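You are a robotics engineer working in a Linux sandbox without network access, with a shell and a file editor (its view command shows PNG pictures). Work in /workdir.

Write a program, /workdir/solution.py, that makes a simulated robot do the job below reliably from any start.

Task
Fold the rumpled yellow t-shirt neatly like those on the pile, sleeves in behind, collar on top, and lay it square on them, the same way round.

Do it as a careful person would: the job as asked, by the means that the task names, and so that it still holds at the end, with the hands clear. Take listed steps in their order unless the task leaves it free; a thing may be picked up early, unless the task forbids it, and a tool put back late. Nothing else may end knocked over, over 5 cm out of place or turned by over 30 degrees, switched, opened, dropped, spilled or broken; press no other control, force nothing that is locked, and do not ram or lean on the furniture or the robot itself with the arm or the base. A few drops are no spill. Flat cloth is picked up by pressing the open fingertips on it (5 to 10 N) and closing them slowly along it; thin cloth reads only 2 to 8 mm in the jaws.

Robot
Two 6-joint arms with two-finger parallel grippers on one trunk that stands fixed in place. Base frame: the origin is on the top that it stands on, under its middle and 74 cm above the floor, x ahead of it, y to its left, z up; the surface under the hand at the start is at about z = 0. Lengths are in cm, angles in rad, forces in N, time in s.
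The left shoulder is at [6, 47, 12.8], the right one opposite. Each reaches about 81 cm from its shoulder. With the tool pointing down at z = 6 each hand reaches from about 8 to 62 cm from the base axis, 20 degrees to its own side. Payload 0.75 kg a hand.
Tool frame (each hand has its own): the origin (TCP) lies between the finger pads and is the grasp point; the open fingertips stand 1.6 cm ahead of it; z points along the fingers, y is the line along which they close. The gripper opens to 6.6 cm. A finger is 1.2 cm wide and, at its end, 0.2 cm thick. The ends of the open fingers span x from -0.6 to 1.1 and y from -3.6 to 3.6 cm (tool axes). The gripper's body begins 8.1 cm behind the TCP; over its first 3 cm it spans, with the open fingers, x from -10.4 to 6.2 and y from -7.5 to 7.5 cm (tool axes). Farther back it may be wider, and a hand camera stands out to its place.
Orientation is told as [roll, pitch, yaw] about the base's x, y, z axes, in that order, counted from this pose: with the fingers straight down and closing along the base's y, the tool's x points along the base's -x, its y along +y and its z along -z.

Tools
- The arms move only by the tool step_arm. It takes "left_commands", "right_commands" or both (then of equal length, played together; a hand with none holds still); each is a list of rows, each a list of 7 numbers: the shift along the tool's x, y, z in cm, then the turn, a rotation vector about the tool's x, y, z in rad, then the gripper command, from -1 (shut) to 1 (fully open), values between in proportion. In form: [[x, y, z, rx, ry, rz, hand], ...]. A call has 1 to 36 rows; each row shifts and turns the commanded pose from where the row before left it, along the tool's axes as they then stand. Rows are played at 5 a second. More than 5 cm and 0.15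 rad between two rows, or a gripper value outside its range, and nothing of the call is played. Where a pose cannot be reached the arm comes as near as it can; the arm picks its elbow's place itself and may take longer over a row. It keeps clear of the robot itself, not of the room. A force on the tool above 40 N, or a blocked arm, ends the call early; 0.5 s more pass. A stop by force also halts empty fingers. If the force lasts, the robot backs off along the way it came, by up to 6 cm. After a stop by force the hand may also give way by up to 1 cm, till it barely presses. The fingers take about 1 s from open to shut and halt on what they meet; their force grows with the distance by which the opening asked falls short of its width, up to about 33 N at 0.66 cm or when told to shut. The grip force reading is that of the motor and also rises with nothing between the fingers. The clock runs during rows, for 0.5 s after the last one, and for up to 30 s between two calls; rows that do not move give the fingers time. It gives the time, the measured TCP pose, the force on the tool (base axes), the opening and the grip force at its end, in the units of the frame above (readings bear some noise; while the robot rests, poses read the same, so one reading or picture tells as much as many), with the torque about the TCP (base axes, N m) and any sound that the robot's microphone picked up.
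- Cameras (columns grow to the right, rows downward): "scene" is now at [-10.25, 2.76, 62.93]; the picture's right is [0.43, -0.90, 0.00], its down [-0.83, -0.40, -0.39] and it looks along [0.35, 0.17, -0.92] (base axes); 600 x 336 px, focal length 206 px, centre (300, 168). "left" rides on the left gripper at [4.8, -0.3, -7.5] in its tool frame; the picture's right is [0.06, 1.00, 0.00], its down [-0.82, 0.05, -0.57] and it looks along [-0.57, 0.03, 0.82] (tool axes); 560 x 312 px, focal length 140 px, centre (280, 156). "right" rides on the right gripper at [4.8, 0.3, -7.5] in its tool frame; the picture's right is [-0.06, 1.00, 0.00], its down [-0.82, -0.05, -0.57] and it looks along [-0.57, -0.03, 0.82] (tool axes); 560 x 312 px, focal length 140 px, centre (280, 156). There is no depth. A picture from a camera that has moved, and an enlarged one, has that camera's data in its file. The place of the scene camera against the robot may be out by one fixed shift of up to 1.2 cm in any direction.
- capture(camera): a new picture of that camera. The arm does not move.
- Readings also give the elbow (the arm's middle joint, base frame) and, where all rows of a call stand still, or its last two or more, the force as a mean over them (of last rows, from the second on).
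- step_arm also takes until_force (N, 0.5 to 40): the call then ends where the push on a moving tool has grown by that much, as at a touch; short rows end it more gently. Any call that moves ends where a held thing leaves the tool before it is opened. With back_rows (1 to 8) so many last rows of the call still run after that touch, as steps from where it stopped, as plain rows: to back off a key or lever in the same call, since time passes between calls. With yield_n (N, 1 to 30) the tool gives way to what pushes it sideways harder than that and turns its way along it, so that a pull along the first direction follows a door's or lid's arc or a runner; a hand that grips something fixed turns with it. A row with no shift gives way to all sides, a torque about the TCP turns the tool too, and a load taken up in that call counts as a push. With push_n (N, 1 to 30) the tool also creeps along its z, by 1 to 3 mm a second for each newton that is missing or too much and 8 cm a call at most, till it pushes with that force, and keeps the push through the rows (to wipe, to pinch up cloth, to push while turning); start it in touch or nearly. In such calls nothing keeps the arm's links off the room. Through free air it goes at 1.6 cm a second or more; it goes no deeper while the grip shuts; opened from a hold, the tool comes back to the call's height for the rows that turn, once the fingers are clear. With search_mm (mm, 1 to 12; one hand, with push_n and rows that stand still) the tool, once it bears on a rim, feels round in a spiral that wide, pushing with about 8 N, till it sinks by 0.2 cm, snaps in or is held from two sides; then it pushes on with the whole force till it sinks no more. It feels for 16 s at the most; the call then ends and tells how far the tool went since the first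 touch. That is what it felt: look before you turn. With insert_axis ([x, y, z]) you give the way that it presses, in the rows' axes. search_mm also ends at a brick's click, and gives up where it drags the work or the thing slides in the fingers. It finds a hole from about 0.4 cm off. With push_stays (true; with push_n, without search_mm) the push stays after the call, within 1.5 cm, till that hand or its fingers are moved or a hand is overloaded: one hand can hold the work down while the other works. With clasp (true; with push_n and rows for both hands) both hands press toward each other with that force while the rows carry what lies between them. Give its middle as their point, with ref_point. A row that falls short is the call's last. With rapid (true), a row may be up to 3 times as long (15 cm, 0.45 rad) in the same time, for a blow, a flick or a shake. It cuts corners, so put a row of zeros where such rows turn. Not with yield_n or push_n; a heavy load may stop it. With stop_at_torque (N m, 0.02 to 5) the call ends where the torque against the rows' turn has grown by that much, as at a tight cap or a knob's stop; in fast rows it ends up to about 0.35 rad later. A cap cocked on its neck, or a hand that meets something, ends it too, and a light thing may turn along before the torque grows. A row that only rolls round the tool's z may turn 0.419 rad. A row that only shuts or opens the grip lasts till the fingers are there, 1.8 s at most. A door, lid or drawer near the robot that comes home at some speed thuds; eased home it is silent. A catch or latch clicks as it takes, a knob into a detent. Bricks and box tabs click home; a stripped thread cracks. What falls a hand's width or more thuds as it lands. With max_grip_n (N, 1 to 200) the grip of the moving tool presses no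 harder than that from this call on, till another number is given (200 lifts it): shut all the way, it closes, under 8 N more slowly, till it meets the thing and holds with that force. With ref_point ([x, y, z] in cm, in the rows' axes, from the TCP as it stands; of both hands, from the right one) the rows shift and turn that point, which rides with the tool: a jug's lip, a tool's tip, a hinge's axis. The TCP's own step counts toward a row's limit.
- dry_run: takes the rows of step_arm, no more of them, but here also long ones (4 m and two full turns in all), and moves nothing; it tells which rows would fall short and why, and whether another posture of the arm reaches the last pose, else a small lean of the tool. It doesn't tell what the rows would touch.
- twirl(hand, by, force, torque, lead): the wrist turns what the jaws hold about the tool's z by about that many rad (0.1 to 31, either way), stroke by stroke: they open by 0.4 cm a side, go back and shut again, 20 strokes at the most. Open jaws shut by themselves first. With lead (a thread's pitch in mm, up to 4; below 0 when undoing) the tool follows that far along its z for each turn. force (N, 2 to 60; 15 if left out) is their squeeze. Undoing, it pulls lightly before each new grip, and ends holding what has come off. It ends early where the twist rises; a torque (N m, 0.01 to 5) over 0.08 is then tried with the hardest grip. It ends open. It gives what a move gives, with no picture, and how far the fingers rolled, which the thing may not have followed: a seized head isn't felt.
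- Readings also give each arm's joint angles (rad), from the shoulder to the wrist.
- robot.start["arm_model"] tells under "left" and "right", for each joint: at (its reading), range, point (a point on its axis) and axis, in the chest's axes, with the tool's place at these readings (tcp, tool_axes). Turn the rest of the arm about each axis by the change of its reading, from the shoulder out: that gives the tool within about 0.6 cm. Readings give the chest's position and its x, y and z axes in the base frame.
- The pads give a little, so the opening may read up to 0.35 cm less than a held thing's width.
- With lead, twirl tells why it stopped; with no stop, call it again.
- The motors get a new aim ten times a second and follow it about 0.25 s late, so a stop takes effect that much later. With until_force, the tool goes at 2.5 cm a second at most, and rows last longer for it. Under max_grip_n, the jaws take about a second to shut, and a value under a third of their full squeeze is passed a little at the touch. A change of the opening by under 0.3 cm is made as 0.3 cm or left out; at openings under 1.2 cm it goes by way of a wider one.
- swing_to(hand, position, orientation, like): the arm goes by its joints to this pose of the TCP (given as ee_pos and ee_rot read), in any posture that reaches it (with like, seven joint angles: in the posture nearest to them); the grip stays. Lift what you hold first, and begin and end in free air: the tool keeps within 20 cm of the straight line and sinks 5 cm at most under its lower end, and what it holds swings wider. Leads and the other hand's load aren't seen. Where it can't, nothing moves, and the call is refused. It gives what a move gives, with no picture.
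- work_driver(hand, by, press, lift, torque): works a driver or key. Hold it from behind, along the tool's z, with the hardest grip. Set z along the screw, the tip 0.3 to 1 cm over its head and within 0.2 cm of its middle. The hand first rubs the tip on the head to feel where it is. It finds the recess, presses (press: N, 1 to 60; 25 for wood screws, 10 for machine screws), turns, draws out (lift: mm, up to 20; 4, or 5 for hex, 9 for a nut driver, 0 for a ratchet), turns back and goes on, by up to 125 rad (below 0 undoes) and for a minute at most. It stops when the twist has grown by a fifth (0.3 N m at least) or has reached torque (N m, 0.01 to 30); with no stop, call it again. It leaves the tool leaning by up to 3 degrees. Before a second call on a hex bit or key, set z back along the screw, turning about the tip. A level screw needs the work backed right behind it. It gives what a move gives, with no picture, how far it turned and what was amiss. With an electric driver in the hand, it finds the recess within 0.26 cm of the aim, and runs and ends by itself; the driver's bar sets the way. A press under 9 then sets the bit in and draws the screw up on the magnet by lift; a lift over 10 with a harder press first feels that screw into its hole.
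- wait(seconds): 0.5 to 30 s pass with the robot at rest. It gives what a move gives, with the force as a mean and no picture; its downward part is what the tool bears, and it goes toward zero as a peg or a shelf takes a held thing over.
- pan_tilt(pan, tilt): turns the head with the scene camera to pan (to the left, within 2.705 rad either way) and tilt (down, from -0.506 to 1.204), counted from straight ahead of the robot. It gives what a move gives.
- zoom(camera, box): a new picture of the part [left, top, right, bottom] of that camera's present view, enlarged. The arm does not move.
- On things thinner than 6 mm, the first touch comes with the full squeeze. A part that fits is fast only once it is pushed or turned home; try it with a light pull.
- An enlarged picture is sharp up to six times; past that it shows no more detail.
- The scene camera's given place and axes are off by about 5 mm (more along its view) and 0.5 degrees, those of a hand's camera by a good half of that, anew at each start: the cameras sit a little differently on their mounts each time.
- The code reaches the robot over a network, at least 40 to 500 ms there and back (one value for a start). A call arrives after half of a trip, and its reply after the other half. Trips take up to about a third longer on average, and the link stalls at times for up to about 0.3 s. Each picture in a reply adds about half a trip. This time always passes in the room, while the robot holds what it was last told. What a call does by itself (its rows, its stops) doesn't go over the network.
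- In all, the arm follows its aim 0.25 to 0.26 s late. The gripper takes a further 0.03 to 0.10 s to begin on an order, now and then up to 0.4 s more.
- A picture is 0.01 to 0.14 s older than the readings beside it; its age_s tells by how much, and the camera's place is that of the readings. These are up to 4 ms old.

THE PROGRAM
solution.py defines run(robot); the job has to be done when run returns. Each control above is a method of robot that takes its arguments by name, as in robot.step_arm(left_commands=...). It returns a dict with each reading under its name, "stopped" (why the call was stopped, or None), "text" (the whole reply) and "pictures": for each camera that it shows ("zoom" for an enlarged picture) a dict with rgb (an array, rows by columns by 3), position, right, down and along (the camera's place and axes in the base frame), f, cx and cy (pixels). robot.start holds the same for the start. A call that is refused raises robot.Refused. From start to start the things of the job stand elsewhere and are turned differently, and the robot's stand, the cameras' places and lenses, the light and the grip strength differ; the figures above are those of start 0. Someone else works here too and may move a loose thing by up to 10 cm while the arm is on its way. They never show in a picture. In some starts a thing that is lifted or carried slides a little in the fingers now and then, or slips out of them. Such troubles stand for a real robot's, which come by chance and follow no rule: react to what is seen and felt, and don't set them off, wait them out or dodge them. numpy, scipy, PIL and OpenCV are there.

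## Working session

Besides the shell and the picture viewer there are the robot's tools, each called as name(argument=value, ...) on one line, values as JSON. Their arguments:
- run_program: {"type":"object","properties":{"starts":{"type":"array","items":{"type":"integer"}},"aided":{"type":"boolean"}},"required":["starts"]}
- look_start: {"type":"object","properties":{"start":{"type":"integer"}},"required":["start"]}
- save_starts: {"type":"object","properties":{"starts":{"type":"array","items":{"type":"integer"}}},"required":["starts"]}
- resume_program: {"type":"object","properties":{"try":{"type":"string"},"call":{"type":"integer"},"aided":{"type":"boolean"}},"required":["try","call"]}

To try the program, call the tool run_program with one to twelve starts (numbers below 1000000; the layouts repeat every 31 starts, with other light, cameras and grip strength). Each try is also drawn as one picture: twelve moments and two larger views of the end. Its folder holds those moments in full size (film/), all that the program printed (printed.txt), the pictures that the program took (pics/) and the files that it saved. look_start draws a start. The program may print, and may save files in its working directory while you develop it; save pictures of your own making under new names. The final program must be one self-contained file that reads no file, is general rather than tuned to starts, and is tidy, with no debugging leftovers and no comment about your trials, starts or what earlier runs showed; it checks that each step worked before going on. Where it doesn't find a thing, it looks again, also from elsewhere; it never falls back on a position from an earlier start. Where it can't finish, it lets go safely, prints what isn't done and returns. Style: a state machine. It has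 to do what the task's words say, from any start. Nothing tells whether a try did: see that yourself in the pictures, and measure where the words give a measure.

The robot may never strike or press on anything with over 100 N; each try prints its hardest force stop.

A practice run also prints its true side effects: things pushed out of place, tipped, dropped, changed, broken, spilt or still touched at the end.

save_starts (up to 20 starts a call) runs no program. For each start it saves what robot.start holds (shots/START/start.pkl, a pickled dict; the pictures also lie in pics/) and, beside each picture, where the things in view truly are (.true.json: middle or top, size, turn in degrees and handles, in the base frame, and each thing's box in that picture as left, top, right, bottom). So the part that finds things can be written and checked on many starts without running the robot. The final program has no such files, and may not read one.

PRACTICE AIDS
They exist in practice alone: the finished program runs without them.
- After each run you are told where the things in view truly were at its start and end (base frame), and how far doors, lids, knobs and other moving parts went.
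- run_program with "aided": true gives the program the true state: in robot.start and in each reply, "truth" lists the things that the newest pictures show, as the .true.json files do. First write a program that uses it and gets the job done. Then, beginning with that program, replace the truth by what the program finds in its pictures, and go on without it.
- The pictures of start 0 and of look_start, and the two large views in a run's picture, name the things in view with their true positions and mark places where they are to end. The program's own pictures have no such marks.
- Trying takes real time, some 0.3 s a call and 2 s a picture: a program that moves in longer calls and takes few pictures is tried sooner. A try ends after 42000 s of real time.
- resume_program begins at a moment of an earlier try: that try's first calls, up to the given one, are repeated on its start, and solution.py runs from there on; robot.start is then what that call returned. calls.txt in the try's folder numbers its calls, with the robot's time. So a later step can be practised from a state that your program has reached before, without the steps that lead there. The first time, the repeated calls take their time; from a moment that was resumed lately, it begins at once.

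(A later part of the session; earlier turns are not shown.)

View /workdir/view/a.png

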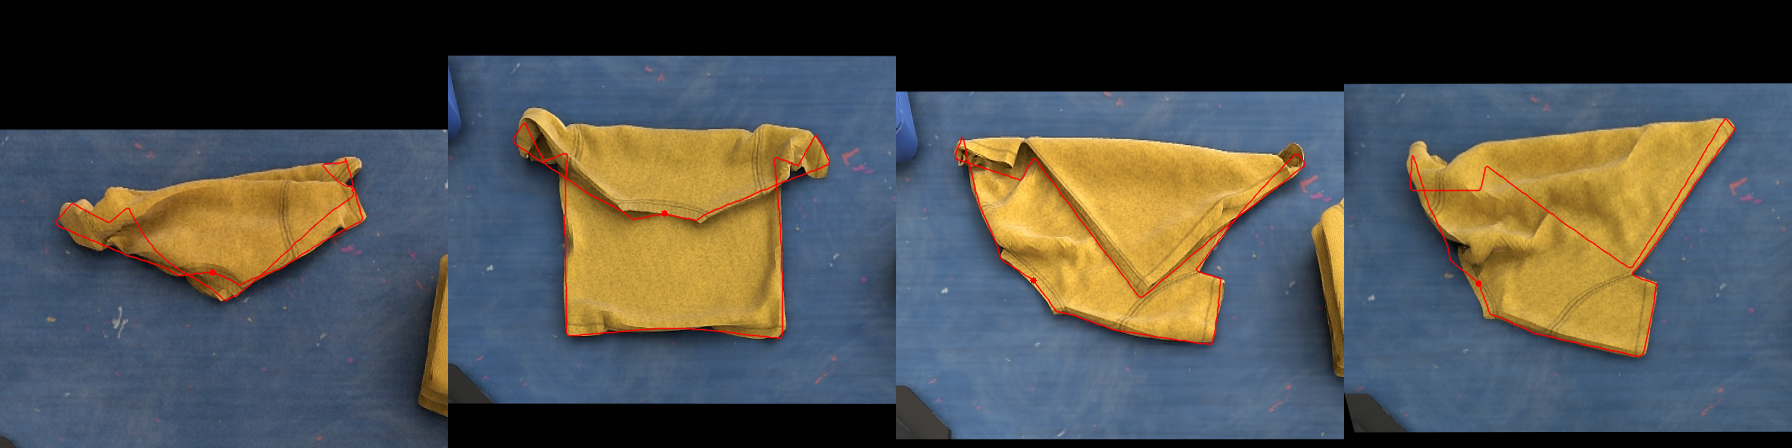

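```bash
cd /workdir; ls -la . dev src runs; cat src/a_geometry.py src/b_motion.py
```

```text
.:
total 44
drwxr-xr-x  9 agent agent 4096 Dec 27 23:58 .
drwxr-xr-x 22 root  root  4096 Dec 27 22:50 ..
drwxr-xr-x  3 agent agent 4096 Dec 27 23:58 dev
drwxr-xr-x  2 agent agent 4096 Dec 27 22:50 pics
drwxr-xr-x 20 agent agent 4096 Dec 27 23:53 runs
drwxr-xr-x 33 agent agent 4096 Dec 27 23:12 shots
-rw-r--r--  1 agent agent 1721 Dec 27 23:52 solution.py
drwxr-xr-x  2 agent agent 4096 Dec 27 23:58 src
drwxr-xr-x  3 agent agent 4096 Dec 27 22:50 start0
drwxr-xr-x  2 agent agent 4096 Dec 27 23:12 view

dev:
total 64
drwxr-xr-x 3 agent agent  4096 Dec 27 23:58 .
drwxr-xr-x 9 agent agent  4096 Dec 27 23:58 ..
drwxr-xr-x 2 agent agent  4096 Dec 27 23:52 __pycache__
-rw-r--r-- 1 agent agent   127 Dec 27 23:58 build.py
-rw-r--r-- 1 agent agent  1052 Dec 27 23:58 draw.py
-rw-r--r-- 1 agent agent  3199 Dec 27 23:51 layouts.py
-rw-r--r-- 1 agent agent  6073 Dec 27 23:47 lib.py
-rw-r--r-- 1 agent agent   852 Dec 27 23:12 mont.py
-rw-r--r-- 1 agent agent 23745 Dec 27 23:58 sol.py
-rw-r--r-- 1 agent agent  1463 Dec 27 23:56 tipcal.py

runs:
total 80
drwxr-xr-x 20 agent agent 4096 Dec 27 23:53 .
drwxr-xr-x  9 agent agent 4096 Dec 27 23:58 ..
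drwxr-xr-x  4 agent agent 4096 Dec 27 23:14 003_start0
drwxr-xr-x  4 agent agent 4096 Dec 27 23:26 004_start12
drwxr-xr-x  4 agent agent 4096 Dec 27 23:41 005_start12
drwxr-xr-x  4 agent agent 4096 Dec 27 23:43 005_start13
drwxr-xr-x  4 agent agent 4096 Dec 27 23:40 005_start14
drwxr-xr-x  4 agent agent 4096 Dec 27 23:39 005_start16
drwxr-xr-x  4 agent agent 4096 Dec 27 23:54 006_start0
drwxr-xr-x  4 agent agent 4096 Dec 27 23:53 006_start1
drwxr-xr-x  4 agent agent 4096 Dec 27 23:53 006_start10
drwxr-xr-x  4 agent agent 4096 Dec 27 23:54 006_start13
drwxr-xr-x  4 agent agent 4096 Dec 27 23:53 006_start18
drwxr-xr-x  4 agent agent 4096 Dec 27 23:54 006_start19
drwxr-xr-x  4 agent agent 4096 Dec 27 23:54 006_start2
drwxr-xr-x  4 agent agent 4096 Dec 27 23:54 006_start23
drwxr-xr-x  4 agent agent 4096 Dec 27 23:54 006_start25
drwxr-xr-x  4 agent agent 4096 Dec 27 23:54 006_start28
drwxr-xr-x  4 agent agent 4096 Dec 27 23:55 006_start30
drwxr-xr-x  4 agent agent 4096 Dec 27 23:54 006_start5

src:
total 40
drwxr-xr-x 2 agent agent 4096 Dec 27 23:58 .
drwxr-xr-x 9 agent agent 4096 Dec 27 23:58 ..
-rw-r--r-- 1 agent agent 4428 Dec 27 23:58 a_geometry.py
-rw-r--r-- 1 agent agent 7493 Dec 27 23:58 b_motion.py
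-rw-r--r-- 1 agent agent 5369 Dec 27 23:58 c_vision.py
-rw-r--r-- 1 agent agent 6455 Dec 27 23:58 d_pattern.py
import math

import cv2
import numpy as np
from scipy.optimize import least_squares
from scipy.spatial.transform import Rotation

SIDES = ("left", "right")
OTHER = {"left": "right", "right": "left"}
SIGN = {"left": 1.0, "right": -1.0}
UP = np.array([0.0, 0.0, 1.0])

# The robot (cm, rad).
SHOULDER = {side: np.array([6.0, 47.0 * SIGN[side], 12.8]) for side in SIDES}
UPPER_ARM, FOREARM, HAND = 30.6, 30.0, 20.0
WRIST_REACH = 58.0
WRIST_BEND = 2.08
TOOL_DOWN = np.diag([-1.0, 1.0, -1.0])
FULL_OPENING = 6.6
FINGERTIP = np.array([0.25, 0.0, 1.6])
GRIPPER_HULL = np.array(
    [[6.2, 0, -7], [2.5, 7.5, -8.1], [2.5, -7.5, -8.1], [-2.5, 7.5, -8.1], [-2.5, -7.5, -8.1],
     [2.5, 0, -8.1], [2, 4, -4], [2, -4, -4], [-10.4, 2.5, -8.1], [-10.4, -2.5, -8.1],
     [-13, 0, -12], [4, 0, -14], [4, 4, -20], [4, -4, -20]])
POST_FOOT, POST_TOP = np.array([1.0, 0.0, 0.0]), np.array([-16.0, 0.0, 52.0])
POST_RADIUS, POST_FOOT_RADIUS, ARM_FOOT_RADIUS = 2.5, 5.0, 10.7


class Setback(Exception):
    """A step did not work; the job looks again and goes on from what it sees."""


# ---------------------------------------------------------------- geometry

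def unit(vector):
    vector = np.asarray(vector, float)
    return vector / (np.linalg.norm(vector, axis=-1, keepdims=True) + 1e-9)


def heading(vector):
    return math.atan2(vector[1], vector[0])


def direction(angle):
    return np.stack([np.cos(angle), np.sin(angle)], -1)


def wrapped(angle, period=2 * math.pi):
    return (angle + period / 2) % period - period / 2


def at_height(xy, z):
    xy = np.asarray(xy, float)[..., :2]
    return np.concatenate([xy, np.broadcast_to(z, xy.shape[:-1])[..., None]], -1)


def turn(rotation_vector):
    return Rotation.from_rotvec(rotation_vector).as_matrix()


def turn_between(start, end):
    """The rotation vector, in the axes of start, that leads from start to end."""
    return Rotation.from_matrix(start.T @ end).as_rotvec()


def tool_axes(yaw, tilt):
    """The tool leaning by tilt towards yaw, its fingers closing level and across yaw."""
    angles = np.stack(np.broadcast_arrays(-np.asarray(tilt, float), yaw), -1)
    return Rotation.from_euler("yz", angles).as_matrix() @ TOOL_DOWN


def bearing(side, point):
    return heading(np.asarray(point)[:2] - SHOULDER[side][:2])


def outward(side, point, tilt):
    """The pose at point with the tool leaning straight away from the arm's shoulder."""
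    return np.asarray(point, float), tool_axes(bearing(side, point), tilt)


def arm_posture(side, point, axes):
    """Shoulder-to-wrist distance and wrist bend for one pose or many."""
    wrist = point - HAND * axes[..., 2] - SHOULDER[side]
    span = np.linalg.norm(wrist, axis=-1)
    inner = np.arccos(np.clip((span ** 2 + FOREARM ** 2 - UPPER_ARM ** 2) / (2 * span * FOREARM), -1, 1))
    slope = np.arctan2(np.hypot(wrist[..., 0], wrist[..., 1]), wrist[..., 2]) + inner
    forearm = at_height(unit(wrist[..., :2]) * np.sin(slope)[..., None], np.cos(slope))
    return span, np.arccos(np.clip((forearm * axes[..., 2]).sum(-1), -1, 1))


def within_reach(side, point, axes):
    """The nearest pose that the arm holds without stretching out or overbending its wrist."""
    for _ in range(400):
        span, bend = arm_posture(side, point, axes)
        if span <= WRIST_REACH and bend <= WRIST_BEND:
            break
        away = unit(point - SHOULDER[side])
        if axes[:, 2] @ away > 0.9:
            point = point - 0.1 * away
        else:
            axes = turn(0.01 * unit(np.cross(axes[:, 2], away))) @ axes
    return point, axes


def box_distance(local, half_size):
    """Signed distance of points from a rectangle about the origin."""
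    beyond = np.abs(local) - half_size
    return np.linalg.norm(np.maximum(beyond, 0), axis=-1) + np.minimum(beyond.max(-1), 0)


class Frame:
    """Axes on the table: v runs towards a shirt's collar and u to the right of that."""

    def __init__(self, origin, angle):
        self.origin = np.asarray(origin, float)
        self.angle = float(angle)
        self.v = direction(self.angle)
        self.u = np.array([self.v[1], -self.v[0]])

    def world(self, local):
        local = np.asarray(local, float)
        return self.origin + local[..., :1] * self.u + local[..., 1:] * self.v

    def local(self, points):
        offset = np.asarray(points, float)[..., :2] - self.origin
        return np.stack([offset @ self.u, offset @ self.v], -1)


# ---------------------------------------------------------------- motion

class Arms:
    """Moves both hands through poses given in the base frame."""

    ROW_SHIFT, ROW_TURN, ROWS_PER_CALL = 4.5, 0.14, 36
    PRESS_N, PRESS_DEPTH = 6.0, 0.6

    def __init__(self, robot):
        self.robot = robot
        self.reading = robot.start
        self.aim = {side: self.pose(side) for side in SIDES}
        self.opening = {side: self.width(side) if self.width(side) > 1.5 else 0.0 for side in SIDES}

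    def pose(self, side):
        axes = Rotation.from_euler("xyz", self.reading[side + "_ee_rot"]).as_matrix() @ TOOL_DOWN
        return np.array(self.reading[side + "_ee_pos"], float), axes

    def place(self, side):
        return self.pose(side)[0]

    def width(self, side):
        return float(self.reading[side + "_grip_width"])

    def holds_cloth(self, side):
        return self.opening[side] == 0 and self.width(side) > 0.04

    def wait(self, seconds):
        self.reading = self.robot.wait(seconds=seconds)

    def play(self, tracks, **options):
        """Plays one (point, axes, opening) per row and hand; tells whether a stop ended it."""
        count = len(next(iter(tracks.values())))
        for first in range(0, count, self.ROWS_PER_CALL):
            commands, passed = {}, {}
            for side, track in tracks.items():
                point, axes = self.aim[side]
                passed[side] = [(point, axes, self.opening[side])] + track[first:first + self.ROWS_PER_CALL]
                rows = []
                for next_point, next_axes, opening in passed[side][1:]:
                    rows.append([*(axes.T @ (next_point - point)).tolist(),
                                 *turn_between(axes, next_axes).tolist(),
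                                 float(np.clip(2 * opening / FULL_OPENING - 1, -1, 1))])
                    point, axes = next_point, next_axes
                commands[side + "_commands"] = rows
            self.reading = self.robot.step_arm(**commands, **options)
            stopped = bool(self.reading["stopped"])
            for side, poses in passed.items():
                self.aim[side], self.opening[side] = poses[-1][:2], poses[-1][2]
                if stopped:
                    self.aim[side] = self._where_stopped(side, poses)
            if stopped:
                return True
        return False

    def _where_stopped(self, side, poses):
        """The pose on the commanded line that lies nearest to where the tool is."""
        point, axes = self.pose(side)
        line = [pose for start, end in zip(poses, poses[1:]) for pose in self._between(start, end, 8)]
        best = min(line, key=lambda pose: np.linalg.norm(pose[0] - point)
                   + 5 * np.linalg.norm(turn_between(pose[1], axes)))
        return best[:2] if np.linalg.norm(best[0] - point) < 2.5 else (point, axes)

    @staticmethod
    def _between(start, end, count):
        twist = turn_between(start[1], end[1])
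        return [(start[0] + (end[0] - start[0]) * t, start[1] @ turn(twist * t), end[2])
                for t in np.arange(1, count + 1) / count]

    def move(self, ways, speed=ROW_SHIFT, openings=None, rest=0, **options):
        """Takes the hands together through their lists of (point, axes), at speed cm a row."""
        sides = list(ways)
        opening = {side: (openings or {}).get(side, self.opening[side]) for side in sides}
        fine = {side: [] for side in sides}
        here = {side: (*self.aim[side], opening[side]) for side in sides}
        for index in range(max(map(len, ways.values()))):
            goal = {}
            for side in sides:
                point, axes = ways[side][min(index, len(ways[side]) - 1)]
                goal[side] = (np.asarray(point, float), here[side][1] if axes is None else axes, opening[side])
            count = 1 + int(8 * max(self._rows_needed(here[side], goal[side], speed) for side in sides))
            for side in sides:
                fine[side] += [(*within_reach(side, point, axes), width)
                               for point, axes, width in self._between(here[side], goal[side], count)]
            here = goal
        tracks = {side: [] for side in sides}
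        last = {side: self.aim[side] for side in sides}
        count = len(fine[sides[0]])
        for index in range(count):
            if index + 1 == count or max(
                    self._rows_needed(last[side], fine[side][index + 1], speed) for side in sides) > 1:
                steps = math.ceil(max(self._rows_needed(last[side], fine[side][index], self.ROW_SHIFT)
                                      for side in sides) + 1e-9)
                for side in sides:
                    tracks[side] += self._between(last[side], fine[side][index], steps)
                    last[side] = fine[side][index]
        stopped = self.play({side: track + track[-1:] * rest for side, track in tracks.items()}, **options)
        if not stopped:
            self._check_arrival(sides)
        elif "until_force" not in options:
            raise Setback("a move was stopped: " + str(self.reading["stopped"]))
        return stopped

    def _rows_needed(self, start, end, speed):
        return max(np.linalg.norm(end[0] - start[0]) / speed,
                   np.linalg.norm(turn_between(start[1], end[1])) / self.ROW_TURN)

    def _check_arrival(self, sides):
        for side in sides:
            if np.linalg.norm(self.place(side) - self.aim[side][0]) > 4.5:
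                self.aim[side] = self.pose(side)
                raise Setback(f"the {side} hand fell short of its pose")

    def settle(self, goals, tolerance=0.35):
        """Takes out what the soft joints leave between the hands and their goals."""
        errors = {side: goal - self.place(side) for side, goal in goals.items()}
        ways = {side: [(self.aim[side][0] + np.clip(error, -2, 2), None)]
                for side, error in errors.items() if np.linalg.norm(error) > tolerance}
        if ways:
            self.move(ways)

    def set_opening(self, openings):
        self.play({side: [(*self.aim[side], opening)] for side, opening in openings.items()})

    def press_and_shut(self, heights):
        """Lowers the open fingertips to the cloth, presses lightly and shuts them slowly."""
        tracks = {}
        for side, height in heights.items():
            point, axes = self.aim[side]
            drop = np.clip(self.place(side)[2] - height, 0, 8) * UP
            opening = self.opening[side]
            tracks[side] = ([(point - 0.6 * drop, axes, opening)] + [(point - drop, axes, opening)] * 5
                            + [(point - drop, axes, opening * part) for part in (0.6, 0.3, 0.0)])
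        stopped = self.play(tracks, push_n=self.PRESS_N)
        for side in heights:
            point, axes = self.aim[side]
            sunk = (self.place(side)[2] - self.PRESS_DEPTH - point[2]) / axes[2, 2]
            self.aim[side] = point + sunk * axes[:, 2], axes
        if stopped:
            raise Setback("a pinch was stopped: " + str(self.reading["stopped"]))

    def swing(self, side, point, axes):
        """Goes to a pose by the joints, which also frees an arm that is stuck."""
        angles = Rotation.from_matrix(axes @ TOOL_DOWN).as_euler("xyz")
        self.reading = self.robot.swing_to(hand=side, position=point.tolist(), orientation=angles.tolist())
        self.aim[side] = (point, axes) if np.linalg.norm(self.place(side) - point) < 3 else self.pose(side)
```

```bash
cd /workdir; cat src/c_vision.py src/d_pattern.py
```

```text
# ---------------------------------------------------------------- pictures

class View:
    """One picture with its camera, put right by a shift and a small turn of the camera."""

    def __init__(self, picture, correction=np.zeros(6)):
        self.rgb = np.asarray(picture["rgb"])
        self.position = np.asarray(picture["position"], float) + correction[:3]
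        self.axes = np.array([picture[key] for key in ("right", "down", "along")], float).T @ turn(correction[3:])
        self.f = float(picture["f"])
        self.centre = np.array([picture["cx"], picture["cy"]], float)

    def pixel(self, points):
        local = (np.asarray(points, float) - self.position) @ self.axes
        return self.centre + self.f * local[..., :2] / np.maximum(local[..., 2:], 1e-3)

    def ray(self, pixels):
        return unit(at_height((np.asarray(pixels, float) - self.centre) / self.f, 1.0) @ self.axes.T)

    def on_plane(self, pixels, point, normal):
        rays = self.ray(pixels)
        return self.position + rays * (((point - self.position) @ normal) / (rays @ normal))[..., None]

    def sample(self, image, points):
        """The values of an image of this view at a 2-D array of points in the room."""
        where = np.clip(self.pixel(points) - 0.5, -1e4, 1e4).astype(np.float32)
        return cv2.remap(image, where[..., 0], where[..., 1], cv2.INTER_LINEAR)

    def covered_by(self, corners):
        """The pixels inside the convex hull of some points in the room."""
        mask = np.zeros(self.rgb.shape[:2], np.uint8)
        if ((corners - self.position) @ self.axes[:, 2]).min() > 1:
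            cv2.fillConvexPoly(mask, cv2.convexHull(np.round(self.pixel(corners) - 0.5).astype(np.int32)), 1)
        return mask > 0


class Grid:
    """A raster over a rectangle of a plane; rows run along the first coordinate."""

    def __init__(self, low, high, per_cm):
        self.low, self.per_cm = np.asarray(low, float), per_cm
        self.shape = tuple(np.ceil((np.asarray(high) - self.low) * per_cm).astype(int))

    def points(self, cells=None):
        if cells is None:
            cells = np.stack(np.indices(self.shape), -1)
        return self.low + cells / self.per_cm

    def cells(self, points):
        return (np.asarray(points, float)[..., :2] - self.low) * self.per_cm

    def filled(self, polygon):
        mask = np.zeros(self.shape, np.uint8)
        cv2.fillPoly(mask, [np.round(16 * self.cells(polygon)[:, ::-1]).astype(np.int32)], 1, shift=4)
        return mask > 0


class Region:
    """A patch of a plane, with its outline and the signed distance from it (negative inside)."""

    def __init__(self, grid, mask):
        self.grid, self.mask = grid, mask
        inside = mask.astype(np.uint8)
        outer = cv2.distanceTransform(1 - inside, cv2.DIST_L2, cv2.DIST_MASK_PRECISE)
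        inner = cv2.distanceTransform(inside, cv2.DIST_L2, cv2.DIST_MASK_PRECISE)
        self.field = cv2.GaussianBlur(np.where(mask, 0.5 - inner, outer - 0.5) / grid.per_cm, (0, 0), 0.8)
        contour = max(cv2.findContours(inside, cv2.RETR_EXTERNAL, cv2.CHAIN_APPROX_NONE)[0], key=len)
        self.outline = resampled(grid.points(contour[:, 0, ::-1]), 0.25)
        self.area = mask.sum() / grid.per_cm ** 2
        self.centre = grid.points(np.argwhere(mask).mean(0))

    def distance(self, points):
        cells = self.grid.cells(points)
        held = np.clip(cells, 0, np.array(self.grid.shape) - 1.001)
        whole = held.astype(int)
        i, j = whole[..., 0], whole[..., 1]
        a, b = held[..., 0] - i, held[..., 1] - j
        field = self.field
        return ((field[i, j] * (1 - b) + field[i, j + 1] * b) * (1 - a)
                + (field[i + 1, j] * (1 - b) + field[i + 1, j + 1] * b) * a
                + np.abs(cells - held).sum(-1) / self.grid.per_cm)

    def nearest_edge(self, point):
        return self.outline[np.linalg.norm(self.outline - point, axis=1).argmin()]


def resampled(polygon, spacing):
    """Evenly spaced points round a closed polygon."""
    closed = np.vstack([polygon, polygon[:1]])
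    along = np.concatenate([[0], np.cumsum(np.linalg.norm(np.diff(closed, axis=0), axis=1))])
    marks = np.linspace(0, along[-1], max(3, round(along[-1] / spacing)), endpoint=False)
    return np.stack([np.interp(marks, along, closed[:, k]) for k in (0, 1)], -1)


def yellow(rgb):
    """The pixels of the cloth's colour, in light and in shade."""
    red, green, blue = cv2.split(cv2.GaussianBlur(rgb.astype(np.float32), (0, 0), 0.8))
    return ((np.minimum(red, 1.25 * green) - blue > 0.27 * red + 5) & (green < 1.13 * red) & (green > 0.48 * red))


def opened(mask, size):
    kernel = cv2.getStructuringElement(cv2.MORPH_ELLIPSE, (size, size))
    return cv2.morphologyEx(mask.astype(np.uint8), cv2.MORPH_OPEN, kernel) > 0


def widened(mask, size):
    return cv2.dilate(mask.astype(np.uint8), cv2.getStructuringElement(cv2.MORPH_ELLIPSE, (size, size))) > 0


def patches(mask, least=1):
    """The connected parts of a mask with their holes filled, the largest first."""
    contours = cv2.findContours(mask.astype(np.uint8), cv2.RETR_EXTERNAL, cv2.CHAIN_APPROX_NONE)[0]
    return [cv2.drawContours(np.zeros(mask.shape, np.uint8), [contour], -1, 1, cv2.FILLED) > 0
            for contour in sorted(contours, key=cv2.contourArea, reverse=True) if cv2.contourArea(contour) >= least]


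# ---------------------------------------------------------------- the shirt's pattern

# Half of the flat shirt's outline (cm): u from its middle line, v from its hem.
NECK, COLLAR_TIP, COLLAR_FOOT = (0.0, 43.0), (5.6, 44.0), (7.0, 43.0)
SHOULDER_TIP, CUFF_TOP, CUFF_FOOT = (13.2, 40.3), (24.5, 33.0), (18.8, 24.5)
ARMPIT, HEM_CORNER = (15.3, 26.0), (15.3, 0.0)
HALF_OUTLINE = np.array([NECK, COLLAR_TIP, COLLAR_FOOT, SHOULDER_TIP, CUFF_TOP, CUFF_FOOT, ARMPIT, HEM_CORNER])
OUTLINE = np.vstack([HALF_OUTLINE, HALF_OUTLINE[:0:-1] * (-1, 1)])
MIDDLE = np.array([0.0, 22.0])
PATTERN_GRID = Grid((-45, -20), (45, 65), 4)
PATTERN = Region(PATTERN_GRID, PATTERN_GRID.filled(OUTLINE))
KNOTS = np.array([(u, v) for u in (-15, 0, 15) for v in (0, 14, 28, 42)] + [(-24, 30), (24, 30)], float)


def mirrored(points, crease):
    """Points reflected in a crease, given as the angle of its outward normal and its offset."""
    normal = direction(crease[0])
    return points - 2 * (points @ normal - crease[1])[..., None] * normal


def beyond(points, crease):
    return points @ direction(crease[0]) - crease[1]


class Fit:
    """The pattern laid on a silhouette: placed, slightly warped and folded along at most one crease."""

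    def __init__(self, silhouette, frame, crease):
        self.silhouette, self.frame, self.crease = silhouette, frame, crease
        self.warp = np.zeros_like(KNOTS)
        self.edge = silhouette.outline[::4]
        self.rim = resampled(OUTLINE, 1.5)
        self.rigid_error = self.error = math.inf

    def _shift(self, local):
        weights = np.exp(-((local[..., None, :] - KNOTS) ** 2).sum(-1) / (2 * 9.0 ** 2))
        return weights @ self.warp / (weights.sum(-1, keepdims=True) + 0.05)

    def unfolded(self, local):
        local = np.asarray(local, float)
        return self.frame.world(local + self._shift(local))

    def world(self, local):
        points = self.unfolded(local)
        if self.crease is None:
            return points
        return np.where(beyond(points, self.crease)[..., None] > 0, mirrored(points, self.crease), points)

    def _pattern_distance(self, points):
        local = self.frame.local(points)
        return PATTERN.distance(local - self._shift(local - self._shift(local)))

    def gaps(self):
        """How far the silhouette's edge is from the pattern's, and the pattern is outside it."""
        off_edge = self._pattern_distance(self.edge)
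        if self.crease is not None:
            off_edge = np.minimum(off_edge, self._pattern_distance(mirrored(self.edge, self.crease)))
            off_edge = np.maximum(off_edge, beyond(self.edge, self.crease))
        return np.concatenate([off_edge, np.maximum(self.silhouette.distance(self.world(self.rim)), 0)])

    def refine(self, warped):
        def residuals(values):
            self.frame = Frame(values[:2], values[2])
            if self.crease is not None:
                self.crease = values[3:5]
            if warped:
                self.warp = values[5:].reshape(-1, 2)
            return np.concatenate([self.gaps(), 0.3 * self.warp.ravel()])

        start = [*self.frame.origin, self.frame.angle, *((0, 0) if self.crease is None else self.crease)]
        start = np.concatenate([start, self.warp.ravel() if warped else []])
        scale = np.concatenate([[1, 1, 0.04, 0.03, 1], np.ones(len(start) - 5)])
        best = least_squares(lambda step: residuals(start + step * scale), np.zeros(len(start)),
                             loss="soft_l1", f_scale=0.7, max_nfev=25).x
        residuals(start + best * scale)
        self.error = float(np.sqrt(np.mean(np.minimum(np.abs(self.gaps()), 4) ** 2)))
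        if not warped:
            self.rigid_error = self.error
        return self

    def lies_single(self, local, margin):
        """Whether no other part of the shirt lies within margin of a point of the pattern."""
        if self.crease is None:
            return True
        point = self.unfolded(local)
        return bool(self._pattern_distance(mirrored(point, self.crease)) > margin)


def likely_creases(silhouette):
    """The long straight stretches of the silhouette's hull."""
    hull = cv2.convexHull(silhouette.outline.astype(np.float32))
    corners = cv2.approxPolyDP(hull, 1.6, True)[:, 0].astype(float)
    creases = []
    for start, end in zip(corners, np.roll(corners, -1, 0)):
        normal = unit([end[1] - start[1], start[0] - end[0]])
        normal *= np.sign((start - silhouette.centre) @ normal)
        if np.linalg.norm(end - start) > 13:
            creases.append(np.array([heading(normal), start @ normal]))
    return creases


def rough_frames(silhouette, crease, count):
    """The best few placings of the pattern from a coarse search."""
    edge, rim = resampled(silhouette.outline, 4.0), resampled(OUTLINE, 5.0) - MIDDLE
    span = 6 if crease is None else 15
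    steps = np.arange(-span, span + 1, 2.5)
    middles = silhouette.centre + np.stack(np.meshgrid(steps, steps), -1).reshape(-1, 1, 2)
    found = []
    for angle in np.radians(np.arange(0, 360, 10)):
        frame = Frame((0, 0), angle)
        off_edge = PATTERN.distance(frame.local(edge - middles) + MIDDLE)
        laid = middles + frame.world(rim)
        if crease is not None:
            off_edge = np.minimum(off_edge, PATTERN.distance(frame.local(mirrored(edge, crease) - middles) + MIDDLE))
            off_edge = np.maximum(off_edge, beyond(edge, crease))
            laid = np.where(beyond(laid, crease)[..., None] > 0, mirrored(laid, crease), laid)
        cost = np.minimum(np.abs(off_edge), 4).mean(1) + np.clip(silhouette.distance(laid), 0, 4).mean(1)
        found.append((cost.min(), Frame(middles[cost.argmin(), 0] - frame.world(MIDDLE), angle)))
    dips = [entry for k, entry in enumerate(found) if entry[0] <= min(found[k - 1][0], found[(k + 1) % 36][0])]
    return [frame for _, frame in sorted(dips, key=lambda entry: entry[0])[:count]]


def fit_pattern(silhouette):
    """The ways in which the shirt, flat or folded once, explains a silhouette; the best first."""
    fits = [Fit(silhouette, frame, crease).refine(False)
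            for crease in [None] + likely_creases(silhouette) for frame in rough_frames(silhouette, crease, 3)]
    fits.sort(key=lambda fit: fit.rigid_error)
    chosen = fits[:4] + [fit for fit in fits[4:] if fit.crease is None][:1]
    return sorted((fit.refine(True) for fit in chosen), key=lambda fit: fit.error + fit.rigid_error)
```

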